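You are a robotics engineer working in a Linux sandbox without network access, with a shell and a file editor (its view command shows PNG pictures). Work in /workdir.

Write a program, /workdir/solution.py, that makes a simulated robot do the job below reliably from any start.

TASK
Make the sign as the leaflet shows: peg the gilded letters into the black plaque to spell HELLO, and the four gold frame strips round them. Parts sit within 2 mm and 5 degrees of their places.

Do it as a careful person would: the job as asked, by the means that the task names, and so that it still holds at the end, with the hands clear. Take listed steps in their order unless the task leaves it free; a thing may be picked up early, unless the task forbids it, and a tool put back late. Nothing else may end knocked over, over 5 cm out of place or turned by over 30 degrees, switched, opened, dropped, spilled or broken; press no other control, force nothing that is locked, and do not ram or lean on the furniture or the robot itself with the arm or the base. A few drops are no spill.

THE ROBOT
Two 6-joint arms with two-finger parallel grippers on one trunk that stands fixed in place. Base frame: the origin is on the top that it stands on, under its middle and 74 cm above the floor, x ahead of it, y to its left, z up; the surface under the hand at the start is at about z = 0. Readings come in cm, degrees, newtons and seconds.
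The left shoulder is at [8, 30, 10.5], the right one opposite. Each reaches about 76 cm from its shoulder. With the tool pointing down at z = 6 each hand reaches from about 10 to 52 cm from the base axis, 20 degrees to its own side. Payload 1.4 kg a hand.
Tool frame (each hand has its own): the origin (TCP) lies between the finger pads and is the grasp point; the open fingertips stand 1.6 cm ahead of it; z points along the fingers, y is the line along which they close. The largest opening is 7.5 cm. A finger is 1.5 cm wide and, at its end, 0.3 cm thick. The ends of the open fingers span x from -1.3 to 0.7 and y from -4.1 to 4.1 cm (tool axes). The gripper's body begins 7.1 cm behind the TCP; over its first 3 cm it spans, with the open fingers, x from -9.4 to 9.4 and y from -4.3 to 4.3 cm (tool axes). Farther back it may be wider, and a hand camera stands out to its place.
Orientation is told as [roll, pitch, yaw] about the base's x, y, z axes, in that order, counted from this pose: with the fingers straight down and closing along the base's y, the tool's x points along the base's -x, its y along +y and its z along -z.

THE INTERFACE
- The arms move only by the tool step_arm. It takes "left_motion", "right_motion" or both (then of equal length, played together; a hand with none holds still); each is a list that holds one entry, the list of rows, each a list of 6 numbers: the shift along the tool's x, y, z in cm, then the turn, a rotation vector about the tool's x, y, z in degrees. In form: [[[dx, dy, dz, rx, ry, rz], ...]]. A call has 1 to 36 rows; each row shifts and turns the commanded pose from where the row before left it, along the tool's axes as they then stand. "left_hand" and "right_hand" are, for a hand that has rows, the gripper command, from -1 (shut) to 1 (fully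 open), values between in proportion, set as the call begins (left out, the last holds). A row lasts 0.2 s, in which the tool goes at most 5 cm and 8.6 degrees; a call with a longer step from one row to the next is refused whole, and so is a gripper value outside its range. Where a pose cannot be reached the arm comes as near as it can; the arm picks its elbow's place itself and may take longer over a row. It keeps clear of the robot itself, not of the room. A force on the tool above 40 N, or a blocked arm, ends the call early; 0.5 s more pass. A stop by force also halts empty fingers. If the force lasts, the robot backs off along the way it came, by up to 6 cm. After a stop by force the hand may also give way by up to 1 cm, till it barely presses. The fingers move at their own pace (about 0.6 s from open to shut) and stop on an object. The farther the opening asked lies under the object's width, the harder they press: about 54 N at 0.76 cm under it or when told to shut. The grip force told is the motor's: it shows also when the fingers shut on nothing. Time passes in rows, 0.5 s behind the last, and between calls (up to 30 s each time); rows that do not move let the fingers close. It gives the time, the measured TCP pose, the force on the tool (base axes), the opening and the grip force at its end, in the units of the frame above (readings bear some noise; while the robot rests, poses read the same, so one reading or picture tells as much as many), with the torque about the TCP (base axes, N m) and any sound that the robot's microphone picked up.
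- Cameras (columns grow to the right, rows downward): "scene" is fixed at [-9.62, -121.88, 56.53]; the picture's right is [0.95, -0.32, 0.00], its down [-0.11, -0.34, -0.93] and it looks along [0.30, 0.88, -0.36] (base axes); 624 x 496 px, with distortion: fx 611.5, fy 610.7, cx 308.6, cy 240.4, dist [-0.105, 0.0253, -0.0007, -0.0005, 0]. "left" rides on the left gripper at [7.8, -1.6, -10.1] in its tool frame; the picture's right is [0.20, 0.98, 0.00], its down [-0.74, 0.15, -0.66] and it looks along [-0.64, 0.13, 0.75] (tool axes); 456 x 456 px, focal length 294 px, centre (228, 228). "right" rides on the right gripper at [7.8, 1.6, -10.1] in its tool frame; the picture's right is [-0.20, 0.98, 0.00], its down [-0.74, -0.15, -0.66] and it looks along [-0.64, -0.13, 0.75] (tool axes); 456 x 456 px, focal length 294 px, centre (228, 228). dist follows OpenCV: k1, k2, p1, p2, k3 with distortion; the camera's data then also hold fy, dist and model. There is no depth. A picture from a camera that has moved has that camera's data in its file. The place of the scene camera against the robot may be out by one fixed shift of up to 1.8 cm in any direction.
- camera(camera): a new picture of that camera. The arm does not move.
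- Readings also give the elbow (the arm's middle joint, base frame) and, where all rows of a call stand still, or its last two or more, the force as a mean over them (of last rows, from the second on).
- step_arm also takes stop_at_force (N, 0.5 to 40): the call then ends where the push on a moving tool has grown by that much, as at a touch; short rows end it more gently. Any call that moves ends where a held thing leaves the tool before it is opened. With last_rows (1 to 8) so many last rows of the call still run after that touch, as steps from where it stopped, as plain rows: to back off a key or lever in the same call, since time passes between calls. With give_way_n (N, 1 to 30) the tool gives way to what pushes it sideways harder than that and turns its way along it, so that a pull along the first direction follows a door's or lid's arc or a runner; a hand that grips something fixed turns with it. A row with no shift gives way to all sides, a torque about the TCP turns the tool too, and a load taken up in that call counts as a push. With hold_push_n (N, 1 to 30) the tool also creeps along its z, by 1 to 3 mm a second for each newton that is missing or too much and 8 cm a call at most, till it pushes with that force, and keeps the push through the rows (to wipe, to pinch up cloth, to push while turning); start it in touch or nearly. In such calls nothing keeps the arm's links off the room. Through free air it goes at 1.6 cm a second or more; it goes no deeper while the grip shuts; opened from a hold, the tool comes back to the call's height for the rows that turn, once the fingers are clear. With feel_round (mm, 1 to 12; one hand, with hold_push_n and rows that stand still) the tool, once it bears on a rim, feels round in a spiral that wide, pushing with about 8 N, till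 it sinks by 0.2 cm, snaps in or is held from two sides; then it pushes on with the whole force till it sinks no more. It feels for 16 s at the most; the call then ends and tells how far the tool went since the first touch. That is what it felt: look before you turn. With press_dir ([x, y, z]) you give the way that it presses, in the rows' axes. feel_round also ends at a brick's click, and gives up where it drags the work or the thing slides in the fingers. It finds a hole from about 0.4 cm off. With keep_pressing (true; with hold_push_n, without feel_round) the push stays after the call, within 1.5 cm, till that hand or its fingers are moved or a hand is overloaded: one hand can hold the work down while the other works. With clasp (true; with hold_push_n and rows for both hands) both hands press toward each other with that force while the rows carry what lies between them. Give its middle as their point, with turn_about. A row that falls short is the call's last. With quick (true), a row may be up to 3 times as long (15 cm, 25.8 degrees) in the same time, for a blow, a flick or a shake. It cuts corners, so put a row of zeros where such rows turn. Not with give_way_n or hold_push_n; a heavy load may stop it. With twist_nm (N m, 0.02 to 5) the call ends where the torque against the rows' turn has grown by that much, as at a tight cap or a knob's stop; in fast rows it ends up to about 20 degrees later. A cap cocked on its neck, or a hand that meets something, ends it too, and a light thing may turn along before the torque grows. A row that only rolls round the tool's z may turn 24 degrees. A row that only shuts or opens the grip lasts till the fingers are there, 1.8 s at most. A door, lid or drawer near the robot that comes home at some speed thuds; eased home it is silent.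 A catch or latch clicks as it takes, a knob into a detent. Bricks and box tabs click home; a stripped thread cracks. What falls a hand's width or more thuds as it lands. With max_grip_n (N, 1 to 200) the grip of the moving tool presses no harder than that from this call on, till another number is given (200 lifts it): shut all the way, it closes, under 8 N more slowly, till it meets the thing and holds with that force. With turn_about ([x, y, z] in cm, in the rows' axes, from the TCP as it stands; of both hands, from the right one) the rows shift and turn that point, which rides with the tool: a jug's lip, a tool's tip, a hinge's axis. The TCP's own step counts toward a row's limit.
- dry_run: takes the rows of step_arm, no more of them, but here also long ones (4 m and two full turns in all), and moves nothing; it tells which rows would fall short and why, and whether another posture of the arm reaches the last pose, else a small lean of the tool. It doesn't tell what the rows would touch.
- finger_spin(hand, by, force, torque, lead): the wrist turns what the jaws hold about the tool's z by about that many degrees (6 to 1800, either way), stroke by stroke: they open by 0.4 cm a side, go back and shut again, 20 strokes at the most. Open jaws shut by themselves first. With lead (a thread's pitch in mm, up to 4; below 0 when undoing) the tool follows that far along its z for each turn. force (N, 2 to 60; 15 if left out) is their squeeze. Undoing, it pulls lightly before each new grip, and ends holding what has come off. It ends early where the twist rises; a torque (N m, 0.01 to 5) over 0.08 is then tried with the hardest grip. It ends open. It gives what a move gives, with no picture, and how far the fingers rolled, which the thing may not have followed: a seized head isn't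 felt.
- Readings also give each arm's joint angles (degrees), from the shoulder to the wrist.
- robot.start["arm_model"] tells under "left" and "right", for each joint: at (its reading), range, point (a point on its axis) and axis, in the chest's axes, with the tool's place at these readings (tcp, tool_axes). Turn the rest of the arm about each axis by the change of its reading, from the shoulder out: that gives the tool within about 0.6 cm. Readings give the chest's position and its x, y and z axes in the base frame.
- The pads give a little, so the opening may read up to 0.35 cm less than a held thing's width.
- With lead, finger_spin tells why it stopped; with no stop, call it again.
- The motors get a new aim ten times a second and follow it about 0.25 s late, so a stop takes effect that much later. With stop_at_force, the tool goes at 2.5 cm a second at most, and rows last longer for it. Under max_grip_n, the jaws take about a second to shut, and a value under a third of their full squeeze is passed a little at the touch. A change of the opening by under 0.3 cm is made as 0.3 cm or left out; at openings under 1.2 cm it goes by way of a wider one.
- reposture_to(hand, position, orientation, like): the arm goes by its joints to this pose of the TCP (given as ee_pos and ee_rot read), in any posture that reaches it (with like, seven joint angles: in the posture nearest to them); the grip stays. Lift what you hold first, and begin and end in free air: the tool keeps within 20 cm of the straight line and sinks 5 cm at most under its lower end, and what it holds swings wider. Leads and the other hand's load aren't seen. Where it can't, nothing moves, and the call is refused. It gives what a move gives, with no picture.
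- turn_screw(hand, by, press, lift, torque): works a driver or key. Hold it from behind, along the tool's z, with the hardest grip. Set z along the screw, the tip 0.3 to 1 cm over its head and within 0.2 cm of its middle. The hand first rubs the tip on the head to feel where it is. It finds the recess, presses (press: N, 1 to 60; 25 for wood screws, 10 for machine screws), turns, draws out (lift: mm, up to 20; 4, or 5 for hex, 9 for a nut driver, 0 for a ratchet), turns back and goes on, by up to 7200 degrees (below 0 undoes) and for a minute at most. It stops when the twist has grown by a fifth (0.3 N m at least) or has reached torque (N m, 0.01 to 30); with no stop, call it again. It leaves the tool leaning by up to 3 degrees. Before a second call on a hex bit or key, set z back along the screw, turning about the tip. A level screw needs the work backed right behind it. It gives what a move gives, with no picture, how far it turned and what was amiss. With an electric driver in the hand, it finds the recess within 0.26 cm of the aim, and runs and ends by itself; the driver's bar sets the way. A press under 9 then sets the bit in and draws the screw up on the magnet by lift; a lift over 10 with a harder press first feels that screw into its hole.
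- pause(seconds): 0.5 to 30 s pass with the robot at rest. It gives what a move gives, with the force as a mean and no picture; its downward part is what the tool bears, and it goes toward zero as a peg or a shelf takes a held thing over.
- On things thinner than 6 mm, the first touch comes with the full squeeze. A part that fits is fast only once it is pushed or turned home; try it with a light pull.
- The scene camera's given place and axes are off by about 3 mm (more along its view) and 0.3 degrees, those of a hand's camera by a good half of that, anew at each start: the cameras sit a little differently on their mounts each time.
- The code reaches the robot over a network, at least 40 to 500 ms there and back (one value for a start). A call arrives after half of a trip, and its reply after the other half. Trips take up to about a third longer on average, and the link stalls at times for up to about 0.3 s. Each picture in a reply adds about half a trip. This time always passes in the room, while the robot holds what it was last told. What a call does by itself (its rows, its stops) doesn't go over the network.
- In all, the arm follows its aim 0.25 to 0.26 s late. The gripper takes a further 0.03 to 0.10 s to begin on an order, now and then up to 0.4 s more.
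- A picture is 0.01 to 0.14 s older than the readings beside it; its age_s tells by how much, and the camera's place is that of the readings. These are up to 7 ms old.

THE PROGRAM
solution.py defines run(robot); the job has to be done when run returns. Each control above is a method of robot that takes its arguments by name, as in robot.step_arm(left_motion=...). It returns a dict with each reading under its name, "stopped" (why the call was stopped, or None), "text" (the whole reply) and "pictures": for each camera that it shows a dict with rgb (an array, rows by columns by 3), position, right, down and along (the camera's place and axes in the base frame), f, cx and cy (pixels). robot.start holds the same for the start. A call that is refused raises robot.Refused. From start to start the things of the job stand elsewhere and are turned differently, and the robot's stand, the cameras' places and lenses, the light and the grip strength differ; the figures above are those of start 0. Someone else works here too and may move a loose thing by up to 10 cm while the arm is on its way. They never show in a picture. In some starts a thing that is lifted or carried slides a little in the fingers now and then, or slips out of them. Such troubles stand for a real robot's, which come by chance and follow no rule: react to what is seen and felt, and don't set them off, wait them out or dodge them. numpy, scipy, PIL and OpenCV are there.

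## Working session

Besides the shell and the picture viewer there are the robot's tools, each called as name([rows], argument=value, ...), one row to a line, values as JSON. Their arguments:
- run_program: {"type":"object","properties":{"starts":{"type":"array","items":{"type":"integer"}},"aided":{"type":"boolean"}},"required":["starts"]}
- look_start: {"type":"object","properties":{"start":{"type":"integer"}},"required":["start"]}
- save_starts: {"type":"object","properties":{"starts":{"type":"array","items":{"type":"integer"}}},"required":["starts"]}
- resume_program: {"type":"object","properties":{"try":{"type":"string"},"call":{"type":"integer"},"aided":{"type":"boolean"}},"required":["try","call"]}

Start 0 reads:
t: 0.0
left_ee_pos: [39.93, 29.69, 12.2]
left_ee_rot: [-0.5, -0.4, 0.4]
left_force: [0.0, -0.1, 0.6]
left_moment: [-0.01, -0.01, 0.02]
left_grip_width: 7.5
left_grasp_force: 0.0
left_joint angles: [0.2, 24.6, 0.0, 75.2, 79.7, 89.5, 0.7]
left_elbow: [19.0, 29.89, 34.48]
right_ee_pos: [39.93, -29.66, 13.05]
right_ee_rot: [0.5, -0.3, -0.4]
right_force: [-1.4, 0.8, -1.0]
right_moment: [0.03, 0.0, -0.04]
right_grip_width: 7.5
right_grasp_force: 0.1
right_joint angles: [0.2, 24.8, 0.0, 72.9, 81.9, 89.5, 0.7]
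right_elbow: [19.1, -29.91, 34.5]
chest position: [-0.01, 0.01, 10.5]
chest axes: [[1.0, 0.0, 0.0], [0.0, 1.0, 0.0], [0.0, 0.0, 1.0]]
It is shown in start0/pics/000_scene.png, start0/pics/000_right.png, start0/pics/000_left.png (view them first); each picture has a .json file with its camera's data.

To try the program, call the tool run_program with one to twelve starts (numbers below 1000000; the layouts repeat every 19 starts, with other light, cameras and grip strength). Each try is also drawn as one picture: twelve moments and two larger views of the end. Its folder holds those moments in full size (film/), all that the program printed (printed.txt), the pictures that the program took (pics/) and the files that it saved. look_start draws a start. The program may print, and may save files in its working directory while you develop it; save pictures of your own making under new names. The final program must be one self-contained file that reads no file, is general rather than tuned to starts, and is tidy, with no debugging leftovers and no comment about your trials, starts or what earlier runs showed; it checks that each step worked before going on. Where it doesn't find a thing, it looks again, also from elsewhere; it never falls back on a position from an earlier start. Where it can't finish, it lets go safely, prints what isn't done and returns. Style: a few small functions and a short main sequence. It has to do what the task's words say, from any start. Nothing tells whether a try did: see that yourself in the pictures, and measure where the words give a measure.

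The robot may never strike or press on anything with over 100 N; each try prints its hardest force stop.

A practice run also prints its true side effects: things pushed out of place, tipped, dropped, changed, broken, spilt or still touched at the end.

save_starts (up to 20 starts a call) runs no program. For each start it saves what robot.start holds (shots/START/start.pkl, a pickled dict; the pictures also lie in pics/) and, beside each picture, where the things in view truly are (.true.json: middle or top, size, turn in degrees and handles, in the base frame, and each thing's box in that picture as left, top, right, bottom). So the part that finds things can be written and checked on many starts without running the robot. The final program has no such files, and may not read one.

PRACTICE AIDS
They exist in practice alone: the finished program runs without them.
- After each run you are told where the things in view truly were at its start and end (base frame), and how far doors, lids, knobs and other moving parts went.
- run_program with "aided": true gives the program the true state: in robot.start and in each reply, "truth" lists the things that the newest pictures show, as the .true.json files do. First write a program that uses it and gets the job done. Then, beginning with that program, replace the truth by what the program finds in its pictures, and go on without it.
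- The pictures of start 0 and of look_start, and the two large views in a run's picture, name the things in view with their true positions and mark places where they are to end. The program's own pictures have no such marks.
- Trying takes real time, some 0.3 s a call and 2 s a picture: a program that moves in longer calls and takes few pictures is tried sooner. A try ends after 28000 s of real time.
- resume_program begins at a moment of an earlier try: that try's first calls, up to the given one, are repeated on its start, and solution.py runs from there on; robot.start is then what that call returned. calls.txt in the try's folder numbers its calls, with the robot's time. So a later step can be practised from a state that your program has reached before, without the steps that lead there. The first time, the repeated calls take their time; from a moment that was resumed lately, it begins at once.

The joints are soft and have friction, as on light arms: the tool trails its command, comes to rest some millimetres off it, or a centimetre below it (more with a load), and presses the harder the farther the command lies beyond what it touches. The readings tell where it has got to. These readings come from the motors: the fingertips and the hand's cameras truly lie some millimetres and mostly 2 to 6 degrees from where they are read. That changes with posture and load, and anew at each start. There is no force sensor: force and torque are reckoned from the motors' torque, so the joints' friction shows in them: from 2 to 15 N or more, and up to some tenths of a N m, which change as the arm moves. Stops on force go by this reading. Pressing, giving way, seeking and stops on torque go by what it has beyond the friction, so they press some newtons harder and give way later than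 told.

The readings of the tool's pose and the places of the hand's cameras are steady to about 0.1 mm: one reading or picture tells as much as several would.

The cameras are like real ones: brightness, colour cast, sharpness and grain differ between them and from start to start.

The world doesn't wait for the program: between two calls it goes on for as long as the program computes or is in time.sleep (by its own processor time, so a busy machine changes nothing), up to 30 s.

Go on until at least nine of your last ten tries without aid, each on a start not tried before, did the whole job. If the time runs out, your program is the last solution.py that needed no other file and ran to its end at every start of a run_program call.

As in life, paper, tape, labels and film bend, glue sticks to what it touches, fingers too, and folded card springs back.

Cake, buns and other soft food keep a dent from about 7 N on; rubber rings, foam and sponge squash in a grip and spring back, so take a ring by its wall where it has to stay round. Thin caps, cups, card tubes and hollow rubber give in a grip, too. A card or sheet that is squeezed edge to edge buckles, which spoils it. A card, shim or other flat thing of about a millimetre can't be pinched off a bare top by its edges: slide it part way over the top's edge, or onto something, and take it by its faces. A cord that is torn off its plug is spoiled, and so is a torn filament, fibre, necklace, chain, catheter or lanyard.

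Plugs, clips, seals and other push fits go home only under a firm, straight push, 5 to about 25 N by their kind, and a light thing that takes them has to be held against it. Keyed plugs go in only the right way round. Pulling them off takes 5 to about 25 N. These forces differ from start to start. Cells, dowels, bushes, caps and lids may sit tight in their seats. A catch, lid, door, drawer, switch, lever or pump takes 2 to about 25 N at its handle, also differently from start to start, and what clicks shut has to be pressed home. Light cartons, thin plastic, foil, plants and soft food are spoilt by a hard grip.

```bash
cd /workdir; ls -laR . | head -50; cat start0/pics/*.json; nproc; free -g; python3 -c "import cv2, scipy, numpy; print(cv2.__version__, scipy.__version__, numpy.__version__)"; pip list 2>/dev/null
```

```text
.:
total 16
drwxr-xr-x  4 agent agent 4096 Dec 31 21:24 .
drwxr-xr-x 22 root  root  4096 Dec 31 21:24 ..
drwxr-xr-x  2 agent agent 4096 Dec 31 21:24 pics
drwxr-xr-x  3 agent agent 4096 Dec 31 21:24 start0

./pics:
total 8
drwxr-xr-x 2 agent agent 4096 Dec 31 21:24 .
drwxr-xr-x 4 agent agent 4096 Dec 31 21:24 ..

./start0:
total 12
drwxr-xr-x 3 agent agent 4096 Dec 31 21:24 .
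drwxr-xr-x 4 agent agent 4096 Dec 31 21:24 ..
drwxr-xr-x 2 agent agent 4096 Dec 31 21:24 pics

./start0/pics:
total 976
drwxr-xr-x 2 agent agent   4096 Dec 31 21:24 .
drwxr-xr-x 3 agent agent   4096 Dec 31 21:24 ..
-rw-r--r-- 1 agent agent    191 Jan  1  1970 000_left.json
-rw-r--r-- 1 agent agent 293828 Jan  1  1970 000_left.png
-rw-r--r-- 1 agent agent    194 Jan  1  1970 000_right.json
-rw-r--r-- 1 agent agent 293464 Jan  1  1970 000_right.png
-rw-r--r-- 1 agent agent    274 Jan  1  1970 000_scene.json
-rw-r--r-- 1 agent agent 387665 Jan  1  1970 000_scene.png
{"position": [32.17, 28.05, 22.2], "right": [-0.212, 0.9772, -0.0085], "down": [0.7318, 0.1645, 0.6614], "along": [0.6477, 0.134, -0.75], "f": 294.1, "cx": 228.0, "cy": 228.0, "age_s": 0.028}{"position": [32.14, -28.06, 23.13], "right": [0.2082, 0.978, 0.0108], "down": [0.734, -0.1634, 0.6593], "along": [0.6465, -0.1293, -0.7518], "f": 294.1, "cx": 228.0, "cy": 228.0, "age_s": 0.04}{"position": [-9.62, -121.88, 56.53], "right": [0.9478, -0.319, 0.0], "down": [-0.1144, -0.3399, -0.9335], "along": [0.2977, 0.8847, -0.3586], "f": 611.5, "cx": 308.6, "cy": 240.4, "fy": 610.7, "dist": [-0.105, 0.0253, -0.0007, -0.0005, 0], "model": "radial", "age_s": 0.03}2
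               total        used        free      shared  buff/cache   available
Mem:               3           0           3           0           0           3
Swap:              0           0           0
4.12.0 1.16.1 2.3.5
```

View /workdir/start0/pics/000_scene.png

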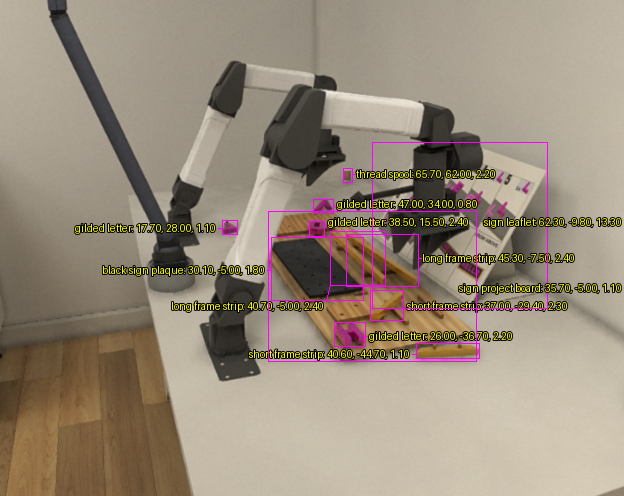

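View /workdir/start0/pics/000_right.png

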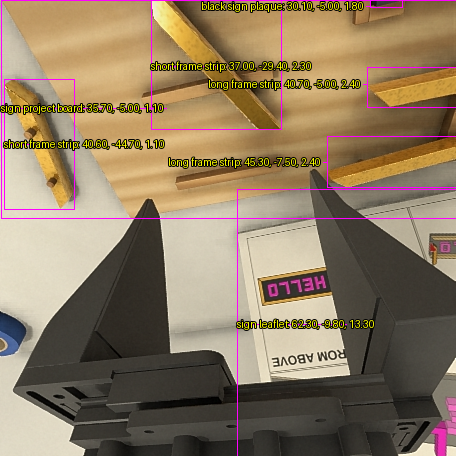

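View /workdir/start0/pics/000_left.png

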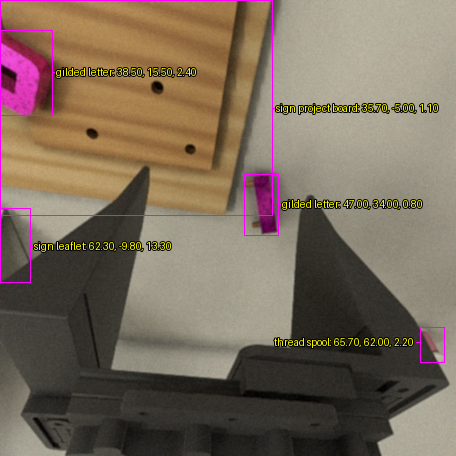

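save_starts(starts=[0,1,2,3,4,5,6,7,8,9,10,11,12,13,14,15,16,17,18])

```text
shots/0: start.pkl, pics/000_scene.true.json, pics/000_right.true.json, pics/000_left.true.json
shots/1: start.pkl, pics/000_scene.true.json, pics/000_right.true.json, pics/000_left.true.json
shots/2: start.pkl, pics/000_scene.true.json, pics/000_right.true.json, pics/000_left.true.json
shots/3: start.pkl, pics/000_scene.true.json, pics/000_right.true.json, pics/000_left.true.json
shots/4: start.pkl, pics/000_scene.true.json, pics/000_right.true.json, pics/000_left.true.json
shots/5: start.pkl, pics/000_scene.true.json, pics/000_right.true.json, pics/000_left.true.json
shots/6: start.pkl, pics/000_scene.true.json, pics/000_right.true.json, pics/000_left.true.json
shots/7: start.pkl, pics/000_scene.true.json, pics/000_right.true.json, pics/000_left.true.json
shots/8: start.pkl, pics/000_scene.true.json, pics/000_right.true.json, pics/000_left.true.json
shots/9: start.pkl, pics/000_scene.true.json, pics/000_right.true.json, pics/000_left.true.json
shots/10: start.pkl, pics/000_scene.true.json, pics/000_right.true.json, pics/000_left.true.json
shots/11: start.pkl, pics/000_scene.true.json, pics/000_right.true.json, pics/000_left.true.json
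shots/12: start.pkl, pics/000_scene.true.json, pics/000_right.true.json, pics/000_left.true.json
shots/13: start.pkl, pics/000_scene.true.json, pics/000_right.true.json, pics/000_left.true.json
shots/14: start.pkl, pics/000_scene.true.json, pics/000_right.true.json, pics/000_left.true.json
shots/15: start.pkl, pics/000_scene.true.json, pics/000_right.true.json, pics/000_left.true.json
shots/16: start.pkl, pics/000_scene.true.json, pics/000_right.true.json, pics/000_left.true.json
shots/17: start.pkl, pics/000_scene.true.json, pics/000_right.true.json, pics/000_left.true.json
shots/18: start.pkl, pics/000_scene.true.json, pics/000_right.true.json, pics/000_left.true.json
```

```bash
cd /workdir; ls -la shots/0 shots/0/pics; cat shots/0/pics/000_scene.true.json; echo; cat shots/0/pics/000_right.true.json; echo; python3 -c "
import pickle
d=pickle.load(open('shots/0/start.pkl','rb'))
for k,v in d.items():
    if k=='pictures':
        for c,p in v.items(): print(c,{a:(b if a!='rgb' else b.shape) for a,b in p.items()})
    else: print(k,repr(v))
"
```

```text
shots/0:
total 2144
drwxr-xr-x  3 agent agent    4096 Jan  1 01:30 .
drwxr-xr-x 21 agent agent    4096 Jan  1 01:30 ..
drwxr-xr-x  2 agent agent    4096 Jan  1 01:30 pics
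-rw-r--r--  1 agent agent 2180801 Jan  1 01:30 start.pkl

shots/0/pics:
total 1004
drwxr-xr-x 2 agent agent   4096 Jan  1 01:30 .
drwxr-xr-x 3 agent agent   4096 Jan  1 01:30 ..
-rw-r--r-- 1 agent agent    191 Jan  1  1970 000_left.json
-rw-r--r-- 1 agent agent 306904 Jan  1  1970 000_left.png
-rw-r--r-- 1 agent agent   1786 Jan  1  1970 000_left.true.json
-rw-r--r-- 1 agent agent    194 Jan  1  1970 000_right.json
-rw-r--r-- 1 agent agent 295091 Jan  1  1970 000_right.png
-rw-r--r-- 1 agent agent   1840 Jan  1  1970 000_right.true.json
-rw-r--r-- 1 agent agent    274 Jan  1  1970 000_scene.json
-rw-r--r-- 1 agent agent 386510 Jan  1  1970 000_scene.png
-rw-r--r-- 1 agent agent   2000 Jan  1  1970 000_scene.true.json
{"time_s": 0.0, "things": [{"name": "gilded letter", "centre": [26.0, -36.7, 2.2], "size": [3.6, 5.0, 2.2], "yaw": 0.0, "tilt": 0, "foot_top_z": [1.1, 3.3], "box": [334, 322, 365, 346]}, {"name": "gilded letter", "centre": [17.7, 28.0, 1.1], "size": [3.6, 5.0, 2.2], "yaw": -165.0, "tilt": 180, "foot_top_z": [0.0, 2.2], "box": [222, 220, 237, 234]}, {"name": "gilded letter", "centre": [47.0, 34.0, 0.8], "size": [3.6, 5.0, 2.2], "yaw": 21.0, "tilt": 90, "foot_top_z": [-2.1, 3.6], "box": [313, 199, 333, 213]}, {"name": "gilded letter", "centre": [38.5, 15.5, 2.4], "size": [3.6, 5.0, 2.2], "yaw": -23.0, "tilt": 4, "foot_top_z": [1.1, 3.7], "box": [309, 221, 324, 236]}, {"name": "long frame strip", "centre": [40.7, -5.0, 2.4], "size": [29.9, 1.2, 2.2], "yaw": -90.0, "tilt": 0, "foot_top_z": [1.3, 3.5], "box": [330, 231, 385, 285]}, {"name": "long frame strip", "centre": [45.3, -7.5, 2.4], "size": [29.9, 1.2, 2.2], "yaw": -83.0, "tilt": 0, "foot_top_z": [1.3, 3.5], "box": [346, 234, 418, 286]}, {"name": "short frame strip", "centre": [40.6, -44.7, 1.1], "size": [11.1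, 1.2, 2.2], "yaw": 166.0, "tilt": 180, "foot_top_z": [0.0, 2.2], "box": [416, 343, 479, 358]}, {"name": "short frame strip", "centre": [37.0, -29.4, 2.3], "size": [11.1, 1.2, 2.2], "yaw": -147.0, "tilt": 4, "foot_top_z": [0.9, 3.8], "box": [370, 290, 403, 320]}, {"name": "black sign plaque", "centre": [30.1, -5.0, 1.8], "size": [30.0, 11.2, 1.3], "yaw": -90.0, "tilt": 0, "foot_top_z": [1.1, 2.4], "box": [271, 237, 363, 300]}, {"name": "sign leaflet", "centre": [62.3, -9.8, 13.3], "size": [42.0, 19.3, 26.5], "yaw": -87.0, "tilt": 0, "foot_top_z": [0.0, 26.5], "box": [372, 142, 547, 308]}, {"name": "sign project board", "centre": [35.7, -5.0, 1.1], "size": [72.0, 26.0, 2.1], "yaw": -90.0, "tilt": 0, "foot_top_z": [0.0, 2.1], "box": [268, 211, 476, 361]}, {"name": "thread spool", "centre": [65.7, 62.0, 2.2], "size": [2.8, 2.8, 4.3], "yaw": 90.0, "tilt": 0, "foot_top_z": [0.0, 4.3], "box": [343, 168, 352, 182]}]}
{"time_s": 0.0, "things": [{"name": "gilded letter", "centre": [26.0, -36.7, 2.2], "size": [3.6, 5.0, 2.2], "yaw": 0.0, "tilt": 0, "foot_top_z": [1.1, 3.3]}, {"name": "gilded letter", "centre": [17.7, 28.0, 1.1], "size": [3.6, 5.0, 2.2], "yaw": -165.0, "tilt": 180, "foot_top_z": [0.0, 2.2]}, {"name": "gilded letter", "centre": [47.0, 34.0, 0.8], "size": [3.6, 5.0, 2.2], "yaw": 21.0, "tilt": 90, "foot_top_z": [-2.1, 3.6]}, {"name": "gilded letter", "centre": [38.5, 15.5, 2.4], "size": [3.6, 5.0, 2.2], "yaw": -23.0, "tilt": 4, "foot_top_z": [1.1, 3.7]}, {"name": "long frame strip", "centre": [40.7, -5.0, 2.4], "size": [29.9, 1.2, 2.2], "yaw": -90.0, "tilt": 0, "foot_top_z": [1.3, 3.5], "box": [367, 67, 456, 107]}, {"name": "long frame strip", "centre": [45.3, -7.5, 2.4], "size": [29.9, 1.2, 2.2], "yaw": -83.0, "tilt": 0, "foot_top_z": [1.3, 3.5], "box": [327, 136, 456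, 187]}, {"name": "short frame strip", "centre": [40.6, -44.7, 1.1], "size": [11.1, 1.2, 2.2], "yaw": 166.0, "tilt": 180, "foot_top_z": [0.0, 2.2], "box": [4, 79, 74, 209]}, {"name": "short frame strip", "centre": [37.0, -29.4, 2.3], "size": [11.1, 1.2, 2.2], "yaw": -147.0, "tilt": 4, "foot_top_z": [0.9, 3.8], "box": [151, 0, 281, 129]}, {"name": "black sign plaque", "centre": [30.1, -5.0, 1.8], "size": [30.0, 11.2, 1.3], "yaw": -90.0, "tilt": 0, "foot_top_z": [1.1, 2.4], "box": [370, 0, 402, 7]}, {"name": "sign leaflet", "centre": [62.3, -9.8, 13.3], "size": [42.0, 19.3, 26.5], "yaw": -87.0, "tilt": 0, "foot_top_z": [0.0, 26.5], "box": [237, 189, 456, 456]}, {"name": "sign project board", "centre": [35.7, -5.0, 1.1], "size": [72.0, 26.0, 2.1], "yaw": -90.0, "tilt": 0, "foot_top_z": [0.0, 2.1], "box": [1, 0, 456, 218]}, {"name": "thread spool", "centre": [65.7, 62.0, 2.2], "size": [2.8, 2.8, 4.3], "yaw": 90.0, "tilt": 0, "foot_top_z": [0.0, 4.3]}]}
stopped None
text 't: 0.0\nleft_ee_pos: [39.93, 29.69, 12.2]\nleft_ee_rot: [-0.5, -0.4, 0.4]\nleft_force: [0.0, -0.1, 0.6]\nleft_moment: [-0.01, -0.01, 0.02]\nleft_grip_width: 7.5\nleft_grasp_force: 0.0\nleft_joint angles: [0.2, 24.6, 0.0, 75.2, 79.7, 89.5, 0.7]\nleft_elbow: [19.0, 29.89, 34.48]\nright_ee_pos: [39.93, -29.66, 13.05]\nright_ee_rot: [0.5, -0.3, -0.4]\nright_force: [-1.4, 0.8, -1.0]\nright_moment: [0.03, 0.0, -0.04]\nright_grip_width: 7.5\nright_grasp_force: 0.1\nright_joint angles: [0.2, 24.8, 0.0, 72.9, 81.9, 89.5, 0.7]\nright_elbow: [19.1, -29.91, 34.5]\nchest position: [-0.01, 0.01, 10.5]\nchest axes: [[1.0, 0.0, 0.0], [0.0, 1.0, 0.0], [0.0, 0.0, 1.0]]'
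t 0.0
left_ee_pos [39.93, 29.69, 12.2]
left_ee_rot [-0.5, -0.4, 0.4]
left_force [0.0, -0.1, 0.6]
left_moment [-0.01, -0.01, 0.02]
left_grip_width 7.5
left_grasp_force 0.0
left_joint angles [0.2, 24.6, 0.0, 75.2, 79.7, 89.5, 0.7]
left_elbow [19.0, 29.89, 34.48]
right_ee_pos [39.93, -29.66, 13.05]
right_ee_rot [0.5, -0.3, -0.4]
right_force [-1.4, 0.8, -1.0]
right_moment [0.03, 0.0, -0.04]
right_grip_width 7.5
right_grasp_force 0.1
right_joint angles [0.2, 24.8, 0.0, 72.9, 81.9, 89.5, 0.7]
right_elbow [19.1, -29.91, 34.5]
chest position [-0.01, 0.01, 10.5]
chest axes [[1.0, 0.0, 0.0], [0.0, 1.0, 0.0], [0.0, 0.0, 1.0]]
scene {'position': array([  -9.62, -121.88,   56.53]), 'right': array([ 0.9478, -0.319 ,  0.    ]), 'down': array([-0.1144, -0.3399, -0.9335]), 'along': array([ 0.2977,  0.8847, -0.3586]), 'f': 611.5, 'cx': 308.6, 'cy': 240.4, 'fy': 610.7, 'dist': array([-0.105 ,  0.0253, -0.0007, -0.0005,  0.    ]), 'model': 'radial', 'age_s': 0.03, 'rgb': (496, 624, 3)}
right {'position': array([ 32.14, -28.06,  23.13]), 'right': array([0.2082, 0.978 , 0.0108]), 'down': array([ 0.734 , -0.1634,  0.6593]), 'along': array([ 0.6465, -0.1293, -0.7518]), 'f': 294.1, 'cx': 228.0, 'cy': 228.0, 'age_s': 0.04, 'rgb': (456, 456, 3)}
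left {'position': array([32.17, 28.05, 22.2 ]), 'right': array([-0.212 ,  0.9772, -0.0085]), 'down': array([0.7318, 0.1645, 0.6614]), 'along': array([ 0.6477,  0.134 , -0.75  ]), 'f': 294.1, 'cx': 228.0, 'cy': 228.0, 'age_s': 0.028, 'rgb': (456, 456, 3)}
arm_model {'left': {'at': [0.22, 24.57, 0.0, 75.24, 79.74, 89.52, 0.65], 'range': [[-148.0, 173.0], [-88.0, 118.0], [0.0, 0.0], [2.0, 175.0], [-88.0, 88.0], [2.0, 178.0], [-118.0, 118.0]], 'point': [[6.0, 30.0, -4.09], [8.0, 29.99, 0.0], [8.0, 29.99, 0.0], [18.98, 29.95, 24.01], [44.14, 29.85, 25.75], [48.15, 29.84, 18.38], [44.23, 29.82, 14.82]], 'axis': [[0.0, 0.0, -1.0], [0.0039, 1.0, 0.0], [0.0, 0.0, 0.0], [0.0039, 1.0, 0.0], [0.0039, 1.0, 0.0], [1.0, -0.0039, 0.0079], [-0.0079, 0.0083, 0.9999]], 'slides': [False, False, False, False, False, False, False], 'tcp': [39.93, 29.68, 1.69], 'tool_axes': [[-0.9999, -0.0075, -0.0078], [-0.0074, 0.9999, -0.0084], [0.0079, -0.0083, -0.9999]]}, 'right': {'at': [0.25, 24.85, 0.0, 72.93, 81.89, 89.51, 0.65], 'range': [[-148.0, 173.0], [-88.0, 118.0], [0.0, 0.0], [2.0, 175.0], [-88.0, 88.0], [2.0, 178.0], [-118.0, 118.0]], 'point': [[6.0, -30.0, -4.09], [8.0, -29.99, 0.0], [8.0, -29.99, 0.0], [19.09, -29.94, 23.96], [44.18, -29.83, 26.59], [48.17, -29.82, 19.21], [44.24, -29.8, 15.66]], 'axis': [[0.0, 0.0, 1.0], [-0.0043, 1.0, 0.0], [0.0, 0.0, 0.0], [-0.0043, 1.0, 0.0], [-0.0043, 1.0, 0.0], [-1.0, -0.0043, -0.0058], [0.0057, 0.0085, -0.9999]], 'slides': [False, False, False, False, False, False, False], 'tcp': [39.92, -29.66, 2.54], 'tool_axes': [[-1.0, 0.0071, -0.0057], [0.007, 0.9999, 0.0085], [0.0057, 0.0085, -0.9999]]}}
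```

```bash
cd /workdir; python3 -c "
import json
for s in range(19):
    th={}
    print('--- start',s, json.load(open(f'shots/{s}/pics/000_scene.json'))['position'])
    d=json.load(open(f'shots/{s}/pics/000_scene.true.json'))
    for t in d['things']:
        print('  ',t['name'],t['centre'],t['size'],t['yaw'],t['tilt'],t['foot_top_z'], 'box' in t, {k:v for k,v in t.items() if k not in ('name','centre','size','yaw','tilt','foot_top_z','box')} or '')
"
```

```text
--- start 0 [-9.62, -121.88, 56.53]
   gilded letter [26.0, -36.7, 2.2] [3.6, 5.0, 2.2] 0.0 0 [1.1, 3.3] True 
   gilded letter [17.7, 28.0, 1.1] [3.6, 5.0, 2.2] -165.0 180 [0.0, 2.2] True 
   gilded letter [47.0, 34.0, 0.8] [3.6, 5.0, 2.2] 21.0 90 [-2.1, 3.6] True 
   gilded letter [38.5, 15.5, 2.4] [3.6, 5.0, 2.2] -23.0 4 [1.1, 3.7] True 
   long frame strip [40.7, -5.0, 2.4] [29.9, 1.2, 2.2] -90.0 0 [1.3, 3.5] True 
   long frame strip [45.3, -7.5, 2.4] [29.9, 1.2, 2.2] -83.0 0 [1.3, 3.5] True 
   short frame strip [40.6, -44.7, 1.1] [11.1, 1.2, 2.2] 166.0 180 [0.0, 2.2] True 
   short frame strip [37.0, -29.4, 2.3] [11.1, 1.2, 2.2] -147.0 4 [0.9, 3.8] True 
   black sign plaque [30.1, -5.0, 1.8] [30.0, 11.2, 1.3] -90.0 0 [1.1, 2.4] True 
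   sign leaflet [62.3, -9.8, 13.3] [42.0, 19.3, 26.5] -87.0 0 [0.0, 26.5] True 
   sign project board [35.7, -5.0, 1.1] [72.0, 26.0, 2.1] -90.0 0 [0.0, 2.1] True 
   thread spool [65.7, 62.0, 2.2] [2.8, 2.8, 4.3] 90.0 0 [0.0, 4.3] True 
--- start 1 [-64.94, 87.35, 46.29]
   gilded letter [42.2, -31.3, 1.6] [3.6, 5.0, 2.2] 20.0 26 [-0.7, 3.9] True 
   gilded letter [45.2, 43.7, 1.1] [3.6, 5.0, 2.2] -1.0 17 [-0.8, 3.0] True 
   gilded letter [24.8, 40.4, 1.7] [3.6, 5.0, 2.2] 169.0 16 [-0.1, 3.4] True 
   gilded letter [35.4, 43.6, 1.8] [3.6, 5.0, 2.2] 68.0 90 [0.0, 3.6] True 
   gilded letter [25.1, 28.0, 2.2] [3.6, 5.0, 2.2] -175.0 0 [1.1, 3.3] True 
   long frame strip [40.7, 5.0, 2.4] [29.9, 1.2, 2.2] -90.0 0 [1.3, 3.5] True 
   long frame strip [45.5, 5.0, 2.4] [29.9, 1.2, 2.2] 90.0 0 [1.3, 3.5] True 
   short frame strip [34.8, -21.1, 2.3] [11.1, 1.2, 2.2] 4.0 2 [1.0, 3.6] True 
   short frame strip [36.3, -14.2, 2.3] [11.1, 1.2, 2.2] -174.0 2 [1.0, 3.6] True 
   sign project board [35.7, 5.0, 1.1] [72.0, 26.0, 2.1] -90.0 0 [0.0, 2.1] True 
   black sign plaque [30.1, 5.0, 1.8] [30.0, 11.2, 1.3] -90.0 0 [1.1, 2.4] True 
   sign leaflet [61.3, 1.4, 13.3] [42.0, 19.3, 26.5] -87.0 0 [0.0, 26.5] True 
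   masking tape [64.7, -62.0, 1.3] [11.2, 11.2, 2.5] 110.0 0 [0.0, 2.5] True 
--- start 2 [-74.1, -131.21, 42.19]
   gilded letter [24.7, -35.7, 2.2] [3.6, 5.0, 2.2] -160.0 0 [1.1, 3.3] True 
   gilded letter [46.7, 33.0, 1.1] [3.6, 5.0, 2.2] -89.0 17 [-0.8, 3.0] True 
   gilded letter [19.4, 19.1, 1.1] [3.6, 5.0, 2.2] -177.0 17 [-0.8, 3.0] True 
   gilded letter [53.8, 24.4, 1.1] [3.6, 5.0, 2.2] 11.0 180 [0.0, 2.2] False 
   gilded letter [20.4, 3.6, 1.1] [3.6, 5.0, 2.2] 171.0 0 [0.0, 2.2] True 
   long frame strip [40.7, -5.0, 2.4] [29.9, 1.2, 2.2] -90.0 0 [1.3, 3.5] True 
   long frame strip [45.5, -5.0, 2.4] [29.9, 1.2, 2.2] 90.0 0 [1.3, 3.5] True 
   short frame strip [40.1, -29.1, 1.7] [11.1, 1.2, 2.2] -92.0 90 [1.1, 2.3] True 
   short frame strip [39.3, -39.0, 2.2] [11.1, 1.2, 2.2] 155.0 0 [1.1, 3.3] True 
   black sign plaque [30.1, -5.0, 1.8] [30.0, 11.2, 1.3] -90.0 0 [1.1, 2.4] True 
   sign leaflet [62.6, -9.8, 13.3] [42.0, 19.3, 26.5] -91.0 0 [0.0, 26.5] True 
   sign project board [35.7, -5.0, 1.1] [72.0, 26.0, 2.1] -90.0 0 [0.0, 2.1] True 
   thread spool [65.7, 62.0, 2.2] [2.8, 2.8, 4.3] 90.0 0 [0.0, 4.3] True 
--- start 3 [-8.46, -37.9, 134.69]
   gilded letter [29.4, -38.3, 2.2] [3.6, 5.0, 2.2] 124.0 0 [1.1, 3.3] True 
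   gilded letter [20.3, 24.5, 1.1] [3.6, 5.0, 2.2] 165.0 15 [-0.7, 2.9] True 
   gilded letter [51.7, 20.5, 1.1] [3.6, 5.0, 2.2] -80.0 17 [-0.8, 3.0] True 
   gilded letter [27.8, 34.6, 1.1] [3.6, 5.0, 2.2] 101.0 17 [-0.8, 3.0] True 
   gilded letter [36.3, 35.6, 1.1] [3.6, 5.0, 2.2] -151.0 0 [0.0, 2.2] True 
   long frame strip [40.7, -5.0, 2.4] [29.9, 1.2, 2.2] -90.0 0 [1.3, 3.5] True 
   long frame strip [45.5, -5.0, 2.4] [29.9, 1.2, 2.2] 90.0 0 [1.3, 3.5] True 
   short frame strip [37.2, -43.5, 1.3] [11.1, 1.2, 2.2] 136.0 97 [-0.1, 2.7] True 
   short frame strip [37.6, -23.9, 1.7] [11.1, 1.2, 2.2] 161.0 90 [1.1, 2.3] False 
   black sign plaque [30.1, -5.0, 1.8] [30.0, 11.2, 1.3] -90.0 0 [1.1, 2.4] True 
   sign project board [35.7, -5.0, 1.1] [72.0, 26.0, 2.1] -90.0 0 [0.0, 2.1] True 
   sign leaflet [61.5, -7.7, 13.3] [42.0, 19.3, 26.5] -93.0 0 [0.0, 26.5] True 
   thread spool [65.7, 62.0, 2.2] [2.8, 2.8, 4.3] 90.0 0 [0.0, 4.3] True 
--- start 4 [-23.88, -61.75, 40.7]
   gilded letter [27.9, -27.9, 2.2] [3.6, 5.0, 2.2] 122.0 0 [1.1, 3.3] True 
   gilded letter [48.0, 38.3, 1.7] [3.6, 5.0, 2.2] -128.0 14 [-0.1, 3.5] True 
   gilded letter [23.4, 40.3, 1.7] [3.6, 5.0, 2.2] 38.0 15 [-0.1, 3.5] True 
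   gilded letter [38.4, 45.6, 1.8] [3.6, 5.0, 2.2] -67.0 90 [0.0, 3.6] True 
   gilded letter [24.7, 28.7, 2.3] [3.6, 5.0, 2.2] 79.0 3 [1.1, 3.5] True 
   long frame strip [40.7, 5.0, 2.4] [29.9, 1.2, 2.2] -90.0 0 [1.3, 3.5] True 
   long frame strip [45.5, 5.0, 2.4] [29.9, 1.2, 2.2] 90.0 0 [1.3, 3.5] True 
   short frame strip [33.2, -19.5, 2.4] [11.1, 1.2, 2.2] 37.0 0 [1.3, 3.5] True 
   short frame strip [38.1, -27.3, 2.2] [11.1, 1.2, 2.2] -160.0 0 [1.1, 3.3] True 
   black sign plaque [30.1, 5.0, 1.8] [30.0, 11.2, 1.3] -90.0 0 [1.1, 2.4] True 
   sign leaflet [62.0, 1.4, 13.3] [42.0, 19.3, 26.5] -89.0 0 [0.0, 26.5] True 
   sign project board [35.7, 5.0, 1.1] [72.0, 26.0, 2.1] -90.0 0 [0.0, 2.1] True 
   masking tape [64.7, -62.0, 1.3] [11.2, 11.2, 2.5] 110.0 0 [0.0, 2.5] False 
--- start 5 [-26.51, -67.81, 36.83]
   gilded letter [46.7, 34.6, 2.2] [3.6, 5.0, 2.2] -156.0 17 [0.3, 4.1] True 
   gilded letter [45.4, 44.2, 1.1] [3.6, 5.0, 2.2] 116.0 17 [-0.8, 3.0] True 
   gilded letter [28.3, 43.2, 1.6] [3.6, 5.0, 2.2] 141.0 26 [-0.7, 4.0] True 
   gilded letter [24.7, 26.0, 2.2] [3.6, 5.0, 2.2] -174.0 0 [1.1, 3.3] True 
   long frame strip [40.7, 5.0, 2.4] [29.9, 1.2, 2.2] -90.0 0 [1.3, 3.5] True 
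   long frame strip [45.5, 5.0, 2.4] [29.9, 1.2, 2.2] 90.0 0 [1.3, 3.5] True 
   short frame strip [46.0, -27.3, 2.2] [11.1, 1.2, 2.2] -155.0 0 [1.1, 3.3] True 
   short frame strip [36.5, -27.9, 1.7] [11.1, 1.2, 2.2] -88.0 90 [1.1, 2.3] True 
   sign project board [35.7, 5.0, 1.1] [72.0, 26.0, 2.1] -90.0 0 [0.0, 2.1] True 
   black sign plaque [30.1, 5.0, 1.8] [30.0, 11.2, 1.3] -90.0 0 [1.1, 2.4] True 
   sign leaflet [62.5, 5.2, 13.3] [42.0, 19.3, 26.5] -91.0 0 [0.0, 26.5] True 
   masking tape [64.7, -62.0, 1.3] [11.2, 11.2, 2.5] 110.0 0 [0.0, 2.5] False 
--- start 6 [-100.41, -179.67, 56.25]
   gilded letter [35.4, -43.8, 2.2] [3.6, 5.0, 2.2] 17.0 17 [0.3, 4.1] True 
   gilded letter [48.4, 10.4, 1.7] [3.6, 5.0, 2.2] 49.0 14 [-0.1, 3.5] True 
   gilded letter [28.1, 24.1, 1.8] [3.6, 5.0, 2.2] 17.0 90 [0.0, 3.6] True 
   gilded letter [43.8, 23.2, 1.8] [3.6, 5.0, 2.2] 85.0 90 [0.0, 3.6] False 
   gilded letter [19.4, 8.7, 1.1] [3.6, 5.0, 2.2] -55.0 18 [-0.8, 3.1] True 
   long frame strip [39.8, -16.6, 2.4] [29.9, 1.2, 2.2] 95.0 0 [1.3, 3.5] True 
   long frame strip [45.5, -15.0, 2.4] [29.9, 1.2, 2.2] 90.0 0 [1.3, 3.5] True 
   short frame strip [48.6, -39.7, 1.7] [11.1, 1.2, 2.2] 11.0 14 [-0.8, 4.1] True 
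   short frame strip [17.5, -38.1, 1.1] [11.1, 1.2, 2.2] -130.0 180 [0.0, 2.2] True 
   black sign plaque [30.1, -15.0, 1.8] [30.0, 11.2, 1.3] -90.0 0 [1.1, 2.4] True 
   front cover [33.1, -40.0, -25.1] [15.0, 5.6, 0.4] -90.0 0 [-25.3, -24.9] True 
   sign project board [35.7, -15.0, 1.1] [72.0, 26.0, 2.1] -90.0 0 [0.0, 2.1] True 
--- start 7 [-28.91, -66.08, 51.26]
   gilded letter [41.8, -38.3, 2.2] [3.6, 5.0, 2.2] 94.0 0 [1.1, 3.3] True 
   gilded letter [51.3, 30.3, 1.8] [3.6, 5.0, 2.2] 16.0 90 [0.0, 3.6] True 
   gilded letter [19.1, 9.3, 1.1] [3.6, 5.0, 2.2] -156.0 17 [-0.8, 3.0] True 
   gilded letter [36.8, 33.9, 1.1] [3.6, 5.0, 2.2] 72.0 17 [-0.8, 3.0] True 
   gilded letter [26.2, 35.4, 1.1] [3.6, 5.0, 2.2] 19.0 0 [0.0, 2.2] True 
   long frame strip [40.7, -5.0, 2.4] [29.9, 1.2, 2.2] -90.0 0 [1.3, 3.5] True 
   long frame strip [45.5, -5.0, 2.4] [29.9, 1.2, 2.2] 90.0 0 [1.3, 3.5] True 
   short frame strip [46.5, -28.3, 2.3] [11.1, 1.2, 2.2] -177.0 4 [0.9, 3.8] True 
   short frame strip [24.0, -36.0, 1.7] [11.1, 1.2, 2.2] 156.0 90 [1.1, 2.3] True 
   black sign plaque [30.1, -5.0, 1.8] [30.0, 11.2, 1.3] -90.0 0 [1.1, 2.4] True 
   sign project board [35.7, -5.0, 1.1] [72.0, 26.0, 2.1] -90.0 0 [0.0, 2.1] True 
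   sign leaflet [62.4, -4.6, 13.3] [42.0, 19.3, 26.5] -89.0 0 [0.0, 26.5] True 
   thread spool [65.7, 62.0, 2.2] [2.8, 2.8, 4.3] 90.0 0 [0.0, 4.3] True 
--- start 8 [0.68, 78.97, 46.57]
   gilded letter [25.9, -33.7, 2.2] [3.6, 5.0, 2.2] -165.0 17 [0.3, 4.1] True 
   gilded letter [38.1, 33.5, 1.1] [3.6, 5.0, 2.2] -74.0 17 [-0.8, 3.0] True 
   gilded letter [29.6, 34.9, 1.1] [3.6, 5.0, 2.2] 94.0 17 [-0.8, 3.0] True 
   gilded letter [46.8, 21.5, 2.2] [3.6, 5.0, 2.2] -34.0 17 [0.3, 4.1] True 
   gilded letter [22.7, 17.5, 1.7] [3.6, 5.0, 2.2] -108.0 14 [-0.1, 3.5] True 
   long frame strip [40.7, -5.0, 2.4] [29.9, 1.2, 2.2] -90.0 0 [1.3, 3.5] True 
   long frame strip [45.5, -5.0, 2.4] [29.9, 1.2, 2.2] 90.0 0 [1.3, 3.5] True 
   short frame strip [36.8, -48.0, 0.6] [11.1, 1.2, 2.2] 165.0 90 [0.0, 1.2] False 
   short frame strip [43.3, -23.4, 2.2] [11.1, 1.2, 2.2] 178.0 0 [1.1, 3.3] True 
   black sign plaque [30.1, -5.0, 1.8] [30.0, 11.2, 1.3] -90.0 0 [1.1, 2.4] True 
   sign project board [35.7, -5.0, 1.1] [72.0, 26.0, 2.1] -90.0 0 [0.0, 2.1] True 
   sign leaflet [62.0, -3.0, 13.3] [42.0, 19.3, 26.5] -92.0 0 [0.0, 26.5] True 
--- start 9 [-63.36, -79.26, 38.0]
   gilded letter [26.5, -30.8, 2.2] [3.6, 5.0, 2.2] 41.0 0 [1.1, 3.3] True 
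   gilded letter [47.1, 32.6, 1.7] [3.6, 5.0, 2.2] -126.0 12 [0.0, 3.5] True 
   gilded letter [29.1, 43.5, 1.8] [3.6, 5.0, 2.2] -61.0 90 [0.0, 3.6] True 
   gilded letter [41.6, 39.9, 1.1] [3.6, 5.0, 2.2] -171.0 0 [0.0, 2.2] True 
   long frame strip [40.7, 0.0, 2.4] [29.9, 1.2, 2.2] -90.0 0 [1.3, 3.5] True 
   long frame strip [45.5, 0.0, 2.4] [29.9, 1.2, 2.2] 90.0 0 [1.3, 3.5] True 
   short frame strip [19.8, -22.2, 1.1] [11.1, 1.2, 2.2] -103.0 0 [0.0, 2.2] True 
   short frame strip [35.5, -32.8, 2.2] [11.1, 1.2, 2.2] -63.0 0 [1.1, 3.3] True 
   sign project board [35.7, 0.0, 1.1] [72.0, 26.0, 2.1] -90.0 0 [0.0, 2.1] True 
   black sign plaque [30.1, 0.0, 1.8] [30.0, 11.2, 1.3] -90.0 0 [1.1, 2.4] True 
   sign leaflet [62.8, 2.3, 13.3] [42.0, 19.3, 26.5] -91.0 0 [0.0, 26.5] True 
--- start 10 [-70.61, -176.38, 86.53]
   gilded letter [21.9, -15.9, 1.7] [3.6, 5.0, 2.2] -132.0 18 [-0.2, 3.5] True 
   gilded letter [34.0, 44.2, 1.1] [3.6, 5.0, 2.2] 34.0 16 [-0.7, 3.0] True 
   gilded letter [52.2, 35.1, 1.1] [3.6, 5.0, 2.2] 13.0 17 [-0.8, 3.0] False 
   gilded letter [37.1, 24.9, 2.2] [3.6, 5.0, 2.2] 45.0 17 [0.3, 4.1] True 
   gilded letter [21.8, 28.4, 1.6] [3.6, 5.0, 2.2] -76.0 29 [-0.8, 4.0] True 
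   long frame strip [40.7, 5.0, 2.4] [29.9, 1.2, 2.2] -90.0 0 [1.3, 3.5] True 
   long frame strip [45.5, 5.0, 2.4] [29.9, 1.2, 2.2] 90.0 0 [1.3, 3.5] True 
   short frame strip [32.3, -26.4, 1.7] [11.1, 1.2, 2.2] -160.0 90 [1.1, 2.3] True 
   short frame strip [45.5, -30.5, 1.7] [11.1, 1.2, 2.2] -91.0 16 [-0.8, 4.2] True 
   sign project board [35.7, 5.0, 1.1] [72.0, 26.0, 2.1] -90.0 0 [0.0, 2.1] True 
   black sign plaque [30.1, 5.0, 1.8] [30.0, 11.2, 1.3] -90.0 0 [1.1, 2.4] True 
   sign leaflet [62.7, 4.3, 13.3] [42.0, 19.3, 26.5] -89.0 0 [0.0, 26.5] True 
   masking tape [64.7, -62.0, 1.3] [11.2, 11.2, 2.5] 110.0 0 [0.0, 2.5] True 
--- start 11 [5.97, -84.33, 33.36]
   gilded letter [40.6, -33.8, 2.2] [3.6, 5.0, 2.2] 164.0 0 [1.1, 3.3] True 
   gilded letter [44.2, 25.8, 1.7] [3.6, 5.0, 2.2] -88.0 14 [-0.1, 3.5] True 
   gilded letter [44.8, 34.7, 1.8] [3.6, 5.0, 2.2] -175.0 90 [0.0, 3.6] True 
   gilded letter [32.2, 38.5, 1.6] [3.6, 5.0, 2.2] -11.0 28 [-0.8, 4.0] True 
   long frame strip [35.7, 0.0, 2.4] [29.9, 1.2, 2.2] -90.0 0 [1.3, 3.5] True 
   long frame strip [44.1, -4.2, 1.7] [29.9, 1.2, 2.2] 87.0 3 [-0.1, 3.4] True 
   short frame strip [18.9, -23.1, 1.7] [11.1, 1.2, 2.2] 120.0 90 [1.1, 2.3] True 
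   short frame strip [28.8, -32.0, 1.7] [11.1, 1.2, 2.2] 3.0 90 [1.1, 2.3] True 
   sign project board [30.7, 0.0, 1.1] [72.0, 26.0, 2.1] -90.0 0 [0.0, 2.1] True 
   sign leaflet [56.7, -2.5, 13.3] [42.0, 19.3, 26.5] -90.0 0 [0.0, 26.5] True 
   black sign plaque [25.1, 0.0, 1.8] [30.0, 11.2, 1.3] -90.0 0 [1.1, 2.4] True 
   masking tape [59.7, -67.0, 1.3] [11.2, 11.2, 2.5] 110.0 0 [0.0, 2.5] False 
   thread spool [60.7, 67.0, 2.2] [2.8, 2.8, 4.3] 90.0 0 [0.0, 4.3] True 
--- start 12 [-53.61, 96.99, 55.88]
   gilded letter [32.0, -31.5, 2.2] [3.6, 5.0, 2.2] -158.0 0 [1.1, 3.3] True 
   gilded letter [22.7, 25.2, 1.7] [3.6, 5.0, 2.2] -120.0 16 [-0.1, 3.4] True 
   gilded letter [25.8, 42.8, 1.8] [3.6, 5.0, 2.2] -51.0 90 [0.0, 3.6] True 
   gilded letter [17.5, 12.9, 1.8] [3.6, 5.0, 2.2] -13.0 90 [0.0, 3.6] True 
   gilded letter [30.7, 24.0, 2.4] [3.6, 5.0, 2.2] -90.0 0 [1.3, 3.5] True 
   long frame strip [40.7, 0.0, 2.4] [29.9, 1.2, 2.2] -90.0 0 [1.3, 3.5] True 
   long frame strip [45.5, 0.0, 2.4] [29.9, 1.2, 2.2] 90.0 0 [1.3, 3.5] True 
   short frame strip [47.9, -35.6, 1.7] [11.1, 1.2, 2.2] -109.0 90 [1.1, 2.3] True 
   short frame strip [40.5, -30.4, 1.7] [11.1, 1.2, 2.2] 101.0 90 [1.1, 2.3] True 
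   sign project board [35.7, 0.0, 1.1] [72.0, 26.0, 2.1] -90.0 0 [0.0, 2.1] True 
   black sign plaque [30.1, 0.0, 1.8] [30.0, 11.2, 1.3] -90.0 0 [1.1, 2.4] True 
   sign leaflet [62.7, -4.3, 13.3] [42.0, 19.3, 26.5] -92.0 0 [0.0, 26.5] True 
--- start 13 [-66.68, -174.08, 74.18]
   gilded letter [38.4, -23.8, 2.2] [3.6, 5.0, 2.2] -170.0 0 [1.1, 3.3] True 
   gilded letter [27.7, 48.1, 1.5] [3.6, 5.0, 2.2] -44.0 37 [-0.6, 3.7] True 
   gilded letter [51.8, 40.3, 1.1] [3.6, 5.0, 2.2] 9.0 17 [-0.8, 3.0] False 
   gilded letter [40.1, 52.5, 1.8] [3.6, 5.0, 2.2] -58.0 90 [0.0, 3.6] True 
   gilded letter [20.3, 42.1, 1.1] [3.6, 5.0, 2.2] -164.0 0 [0.0, 2.2] True 
   long frame strip [40.7, 10.0, 2.4] [29.9, 1.2, 2.2] -90.0 0 [1.3, 3.5] True 
   long frame strip [51.0, 9.1, 1.1] [29.9, 1.2, 2.2] 87.0 180 [0.0, 2.2] True 
   short frame strip [45.3, -17.4, 2.4] [11.1, 1.2, 2.2] 119.0 0 [1.3, 3.5] True 
   short frame strip [28.4, -23.3, 2.2] [11.1, 1.2, 2.2] -51.0 0 [1.1, 3.3] True 
   masking tape [64.7, -57.0, 1.3] [11.2, 11.2, 2.5] 110.0 0 [0.0, 2.5] True 
   sign project board [35.7, 10.0, 1.1] [72.0, 26.0, 2.1] -90.0 0 [0.0, 2.1] True 
   black sign plaque [30.1, 10.0, 1.8] [30.0, 11.2, 1.3] -90.0 0 [1.1, 2.4] True 
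   sign leaflet [62.6, 8.8, 13.3] [42.0, 19.3, 26.5] -88.0 0 [0.0, 26.5] True 
--- start 14 [11.88, -82.57, 33.71]
   gilded letter [20.5, -17.6, 1.1] [3.6, 5.0, 2.2] 3.0 17 [-0.8, 3.0] True 
   gilded letter [27.3, 42.8, 1.6] [3.6, 5.0, 2.2] 162.0 26 [-0.7, 3.9] True 
   gilded letter [40.2, 45.2, 1.1] [3.6, 5.0, 2.2] 98.0 17 [-0.8, 3.0] True 
   gilded letter [45.9, 28.3, 2.3] [3.6, 5.0, 2.2] -81.0 3 [1.1, 3.5] True 
   gilded letter [20.3, 2.2, 1.1] [3.6, 5.0, 2.2] 165.0 18 [-0.8, 3.1] True 
   long frame strip [40.7, 5.0, 2.4] [29.9, 1.2, 2.2] -90.0 0 [1.3, 3.5] True 
   long frame strip [46.9, 2.0, 2.1] [29.9, 1.2, 2.2] 79.0 3 [0.1, 4.1] True 
   short frame strip [48.4, -25.1, 1.6] [11.1, 1.2, 2.2] -56.0 29 [-1.0, 4.2] True 
   short frame strip [36.7, -26.0, 2.2] [11.1, 1.2, 2.2] -95.0 0 [1.1, 3.3] True 
   sign project board [35.7, 5.0, 1.1] [72.0, 26.0, 2.1] -90.0 0 [0.0, 2.1] True 
   black sign plaque [30.1, 5.0, 1.8] [30.0, 11.2, 1.3] -90.0 0 [1.1, 2.4] True 
   sign leaflet [62.6, 6.9, 13.3] [42.0, 19.3, 26.5] -89.0 0 [0.0, 26.5] True 
   masking tape [64.7, -62.0, 1.3] [11.2, 11.2, 2.5] 110.0 0 [0.0, 2.5] False 
--- start 15 [-26.48, -65.69, 43.98]
   gilded letter [22.3, 34.4, 1.5] [3.6, 5.0, 2.2] 175.0 37 [-0.6, 3.7] True 
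   gilded letter [36.9, 44.0, 1.7] [3.6, 5.0, 2.2] 9.0 49 [-0.5, 3.9] True 
   gilded letter [30.6, 43.8, 1.8] [3.6, 5.0, 2.2] 90.0 90 [0.0, 3.6] True 
   gilded letter [20.3, 12.0, 1.1] [3.6, 5.0, 2.2] -10.0 0 [0.0, 2.2] True 
   long frame strip [40.7, 5.0, 2.4] [29.9, 1.2, 2.2] -90.0 0 [1.3, 3.5] True 
   long frame strip [45.5, 5.0, 2.4] [29.9, 1.2, 2.2] 90.0 0 [1.3, 3.5] True 
   short frame strip [29.3, -26.0, 2.2] [11.1, 1.2, 2.2] -21.0 0 [1.1, 3.3] True 
   short frame strip [48.9, -25.8, 1.7] [11.1, 1.2, 2.2] -152.0 96 [-0.3, 3.6] True 
   sign project board [35.7, 5.0, 1.1] [72.0, 26.0, 2.1] -90.0 0 [0.0, 2.1] True 
   black sign plaque [30.1, 5.0, 1.8] [30.0, 11.2, 1.3] -90.0 0 [1.1, 2.4] True 
   sign leaflet [60.8, 9.4, 13.3] [42.0, 19.3, 26.5] -89.0 0 [0.0, 26.5] True 
   masking tape [64.7, -62.0, 1.3] [11.2, 11.2, 2.5] 110.0 0 [0.0, 2.5] False 
--- start 16 [-122.11, -219.27, 96.69]
   gilded letter [45.3, -27.3, 1.5] [3.6, 5.0, 2.2] -173.0 37 [-0.6, 3.7] True 
   gilded letter [39.4, 32.9, 2.3] [3.6, 5.0, 2.2] -171.0 19 [0.3, 4.2] True 
   gilded letter [26.3, 39.9, 1.1] [3.6, 5.0, 2.2] 14.0 17 [-0.8, 3.0] True 
   gilded letter [14.6, 17.7, 1.1] [3.6, 5.0, 2.2] 68.0 17 [-0.8, 3.0] True 
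   gilded letter [14.6, 2.0, 1.1] [3.6, 5.0, 2.2] 40.0 18 [-0.8, 3.1] True 
   long frame strip [37.3, -2.7, 2.4] [29.9, 1.2, 2.2] 92.0 0 [1.3, 3.5] True 
   long frame strip [40.5, 0.0, 2.4] [29.9, 1.2, 2.2] 90.0 0 [1.3, 3.5] True 
   short frame strip [29.3, -18.2, 2.2] [11.1, 1.2, 2.2] 0.0 0 [1.1, 3.3] True 
   short frame strip [25.6, -32.6, 2.2] [11.1, 1.2, 2.2] 13.0 0 [1.1, 3.3] True 
   sign project board [30.7, 0.0, 1.1] [72.0, 26.0, 2.1] -90.0 0 [0.0, 2.1] True 
   sign leaflet [55.5, 2.1, 13.3] [42.0, 19.3, 26.5] -91.0 0 [0.0, 26.5] True 
   black sign plaque [25.1, 0.0, 1.8] [30.0, 11.2, 1.3] -90.0 0 [1.1, 2.4] True 
   masking tape [59.7, -67.0, 1.3] [11.2, 11.2, 2.5] 110.0 0 [0.0, 2.5] True 
   thread spool [60.7, 67.0, 2.2] [2.8, 2.8, 4.3] 90.0 0 [0.0, 4.3] False 
--- start 17 [-55.58, -77.78, 65.5]
   gilded letter [40.6, -33.1, 1.1] [3.6, 5.0, 2.2] -132.0 17 [-0.8, 3.0] True 
   gilded letter [46.3, 31.7, 2.3] [3.6, 5.0, 2.2] 73.0 18 [0.3, 4.3] True 
   gilded letter [32.6, 24.5, 2.2] [3.6, 5.0, 2.2] -118.0 6 [0.8, 3.6] True 
   gilded letter [19.5, 16.4, 1.1] [3.6, 5.0, 2.2] 50.0 17 [-0.8, 3.0] True 
   gilded letter [25.3, 43.4, 1.1] [3.6, 5.0, 2.2] -103.0 0 [0.0, 2.2] True 
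   long frame strip [40.7, 5.0, 2.4] [29.9, 1.2, 2.2] -90.0 0 [1.3, 3.5] True 
   long frame strip [45.5, 5.0, 2.4] [29.9, 1.2, 2.2] 90.0 0 [1.3, 3.5] True 
   short frame strip [30.7, -26.0, 2.2] [11.1, 1.2, 2.2] -76.0 0 [1.1, 3.3] True 
   short frame strip [39.5, -19.2, 2.4] [11.1, 1.2, 2.2] 19.0 0 [1.3, 3.5] True 
   sign project board [35.7, 5.0, 1.1] [72.0, 26.0, 2.1] -90.0 0 [0.0, 2.1] True 
   black sign plaque [30.1, 5.0, 1.8] [30.0, 11.2, 1.3] -90.0 0 [1.1, 2.4] True 
   sign leaflet [62.7, 3.1, 13.3] [42.0, 19.3, 26.5] -91.0 0 [0.0, 26.5] True 
   masking tape [64.7, -62.0, 1.3] [11.2, 11.2, 2.5] 110.0 0 [0.0, 2.5] False 
--- start 18 [-33.61, -72.32, 54.22]
   gilded letter [37.7, -46.3, 1.7] [3.6, 5.0, 2.2] 154.0 18 [-0.2, 3.5] True 
   gilded letter [45.5, 15.7, 1.6] [3.6, 5.0, 2.2] 33.0 26 [-0.7, 3.9] True 
   gilded letter [13.0, 25.5, 1.1] [3.6, 5.0, 2.2] -178.0 180 [0.0, 2.2] True 
   gilded letter [13.6, 14.8, 1.1] [3.6, 5.0, 2.2] 110.0 17 [-0.8, 3.0] True 
   gilded letter [39.6, 25.3, 1.9] [3.6, 5.0, 2.2] -24.0 21 [-0.2, 3.9] True 
   long frame strip [36.9, -10.0, 2.4] [29.9, 1.2, 2.2] -94.0 0 [1.3, 3.5] True 
   long frame strip [40.5, -10.0, 2.4] [29.9, 1.2, 2.2] 90.0 0 [1.3, 3.5] True 
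   short frame strip [43.6, -34.3, 1.7] [11.1, 1.2, 2.2] 9.0 14 [-0.8, 4.1] True 
   short frame strip [27.5, -44.5, 2.2] [11.1, 1.2, 2.2] 169.0 0 [1.1, 3.3] True 
   sign leaflet [57.1, -9.7, 13.3] [42.0, 19.3, 26.5] -89.0 0 [0.0, 26.5] True 
   sign project board [30.7, -10.0, 1.1] [72.0, 26.0, 2.1] -90.0 0 [0.0, 2.1] True 
   black sign plaque [25.1, -10.0, 1.8] [30.0, 11.2, 1.3] -90.0 0 [1.1, 2.4] True 
   thread spool [60.7, 57.0, 2.2] [2.8, 2.8, 4.3] 90.0 0 [0.0, 4.3] True 
```

```bash
cd /workdir; mkdir -p v; python3 -c "
from PIL import Image
for g in range(0,19,4):
    W=Image.new('RGB',(624+456*2,496*4))
    for i,s in enumerate(range(g,min(g+4,19))):
        W.paste(Image.open(f'shots/{s}/pics/000_scene.png'),(0,496*i))
        W.paste(Image.open(f'shots/{s}/pics/000_right.png'),(624,496*i))
        W.paste(Image.open(f'shots/{s}/pics/000_left.png'),(624+456,496*i))
    W.save(f'v/g{g}.png')
"
```

```text
(no output)
```

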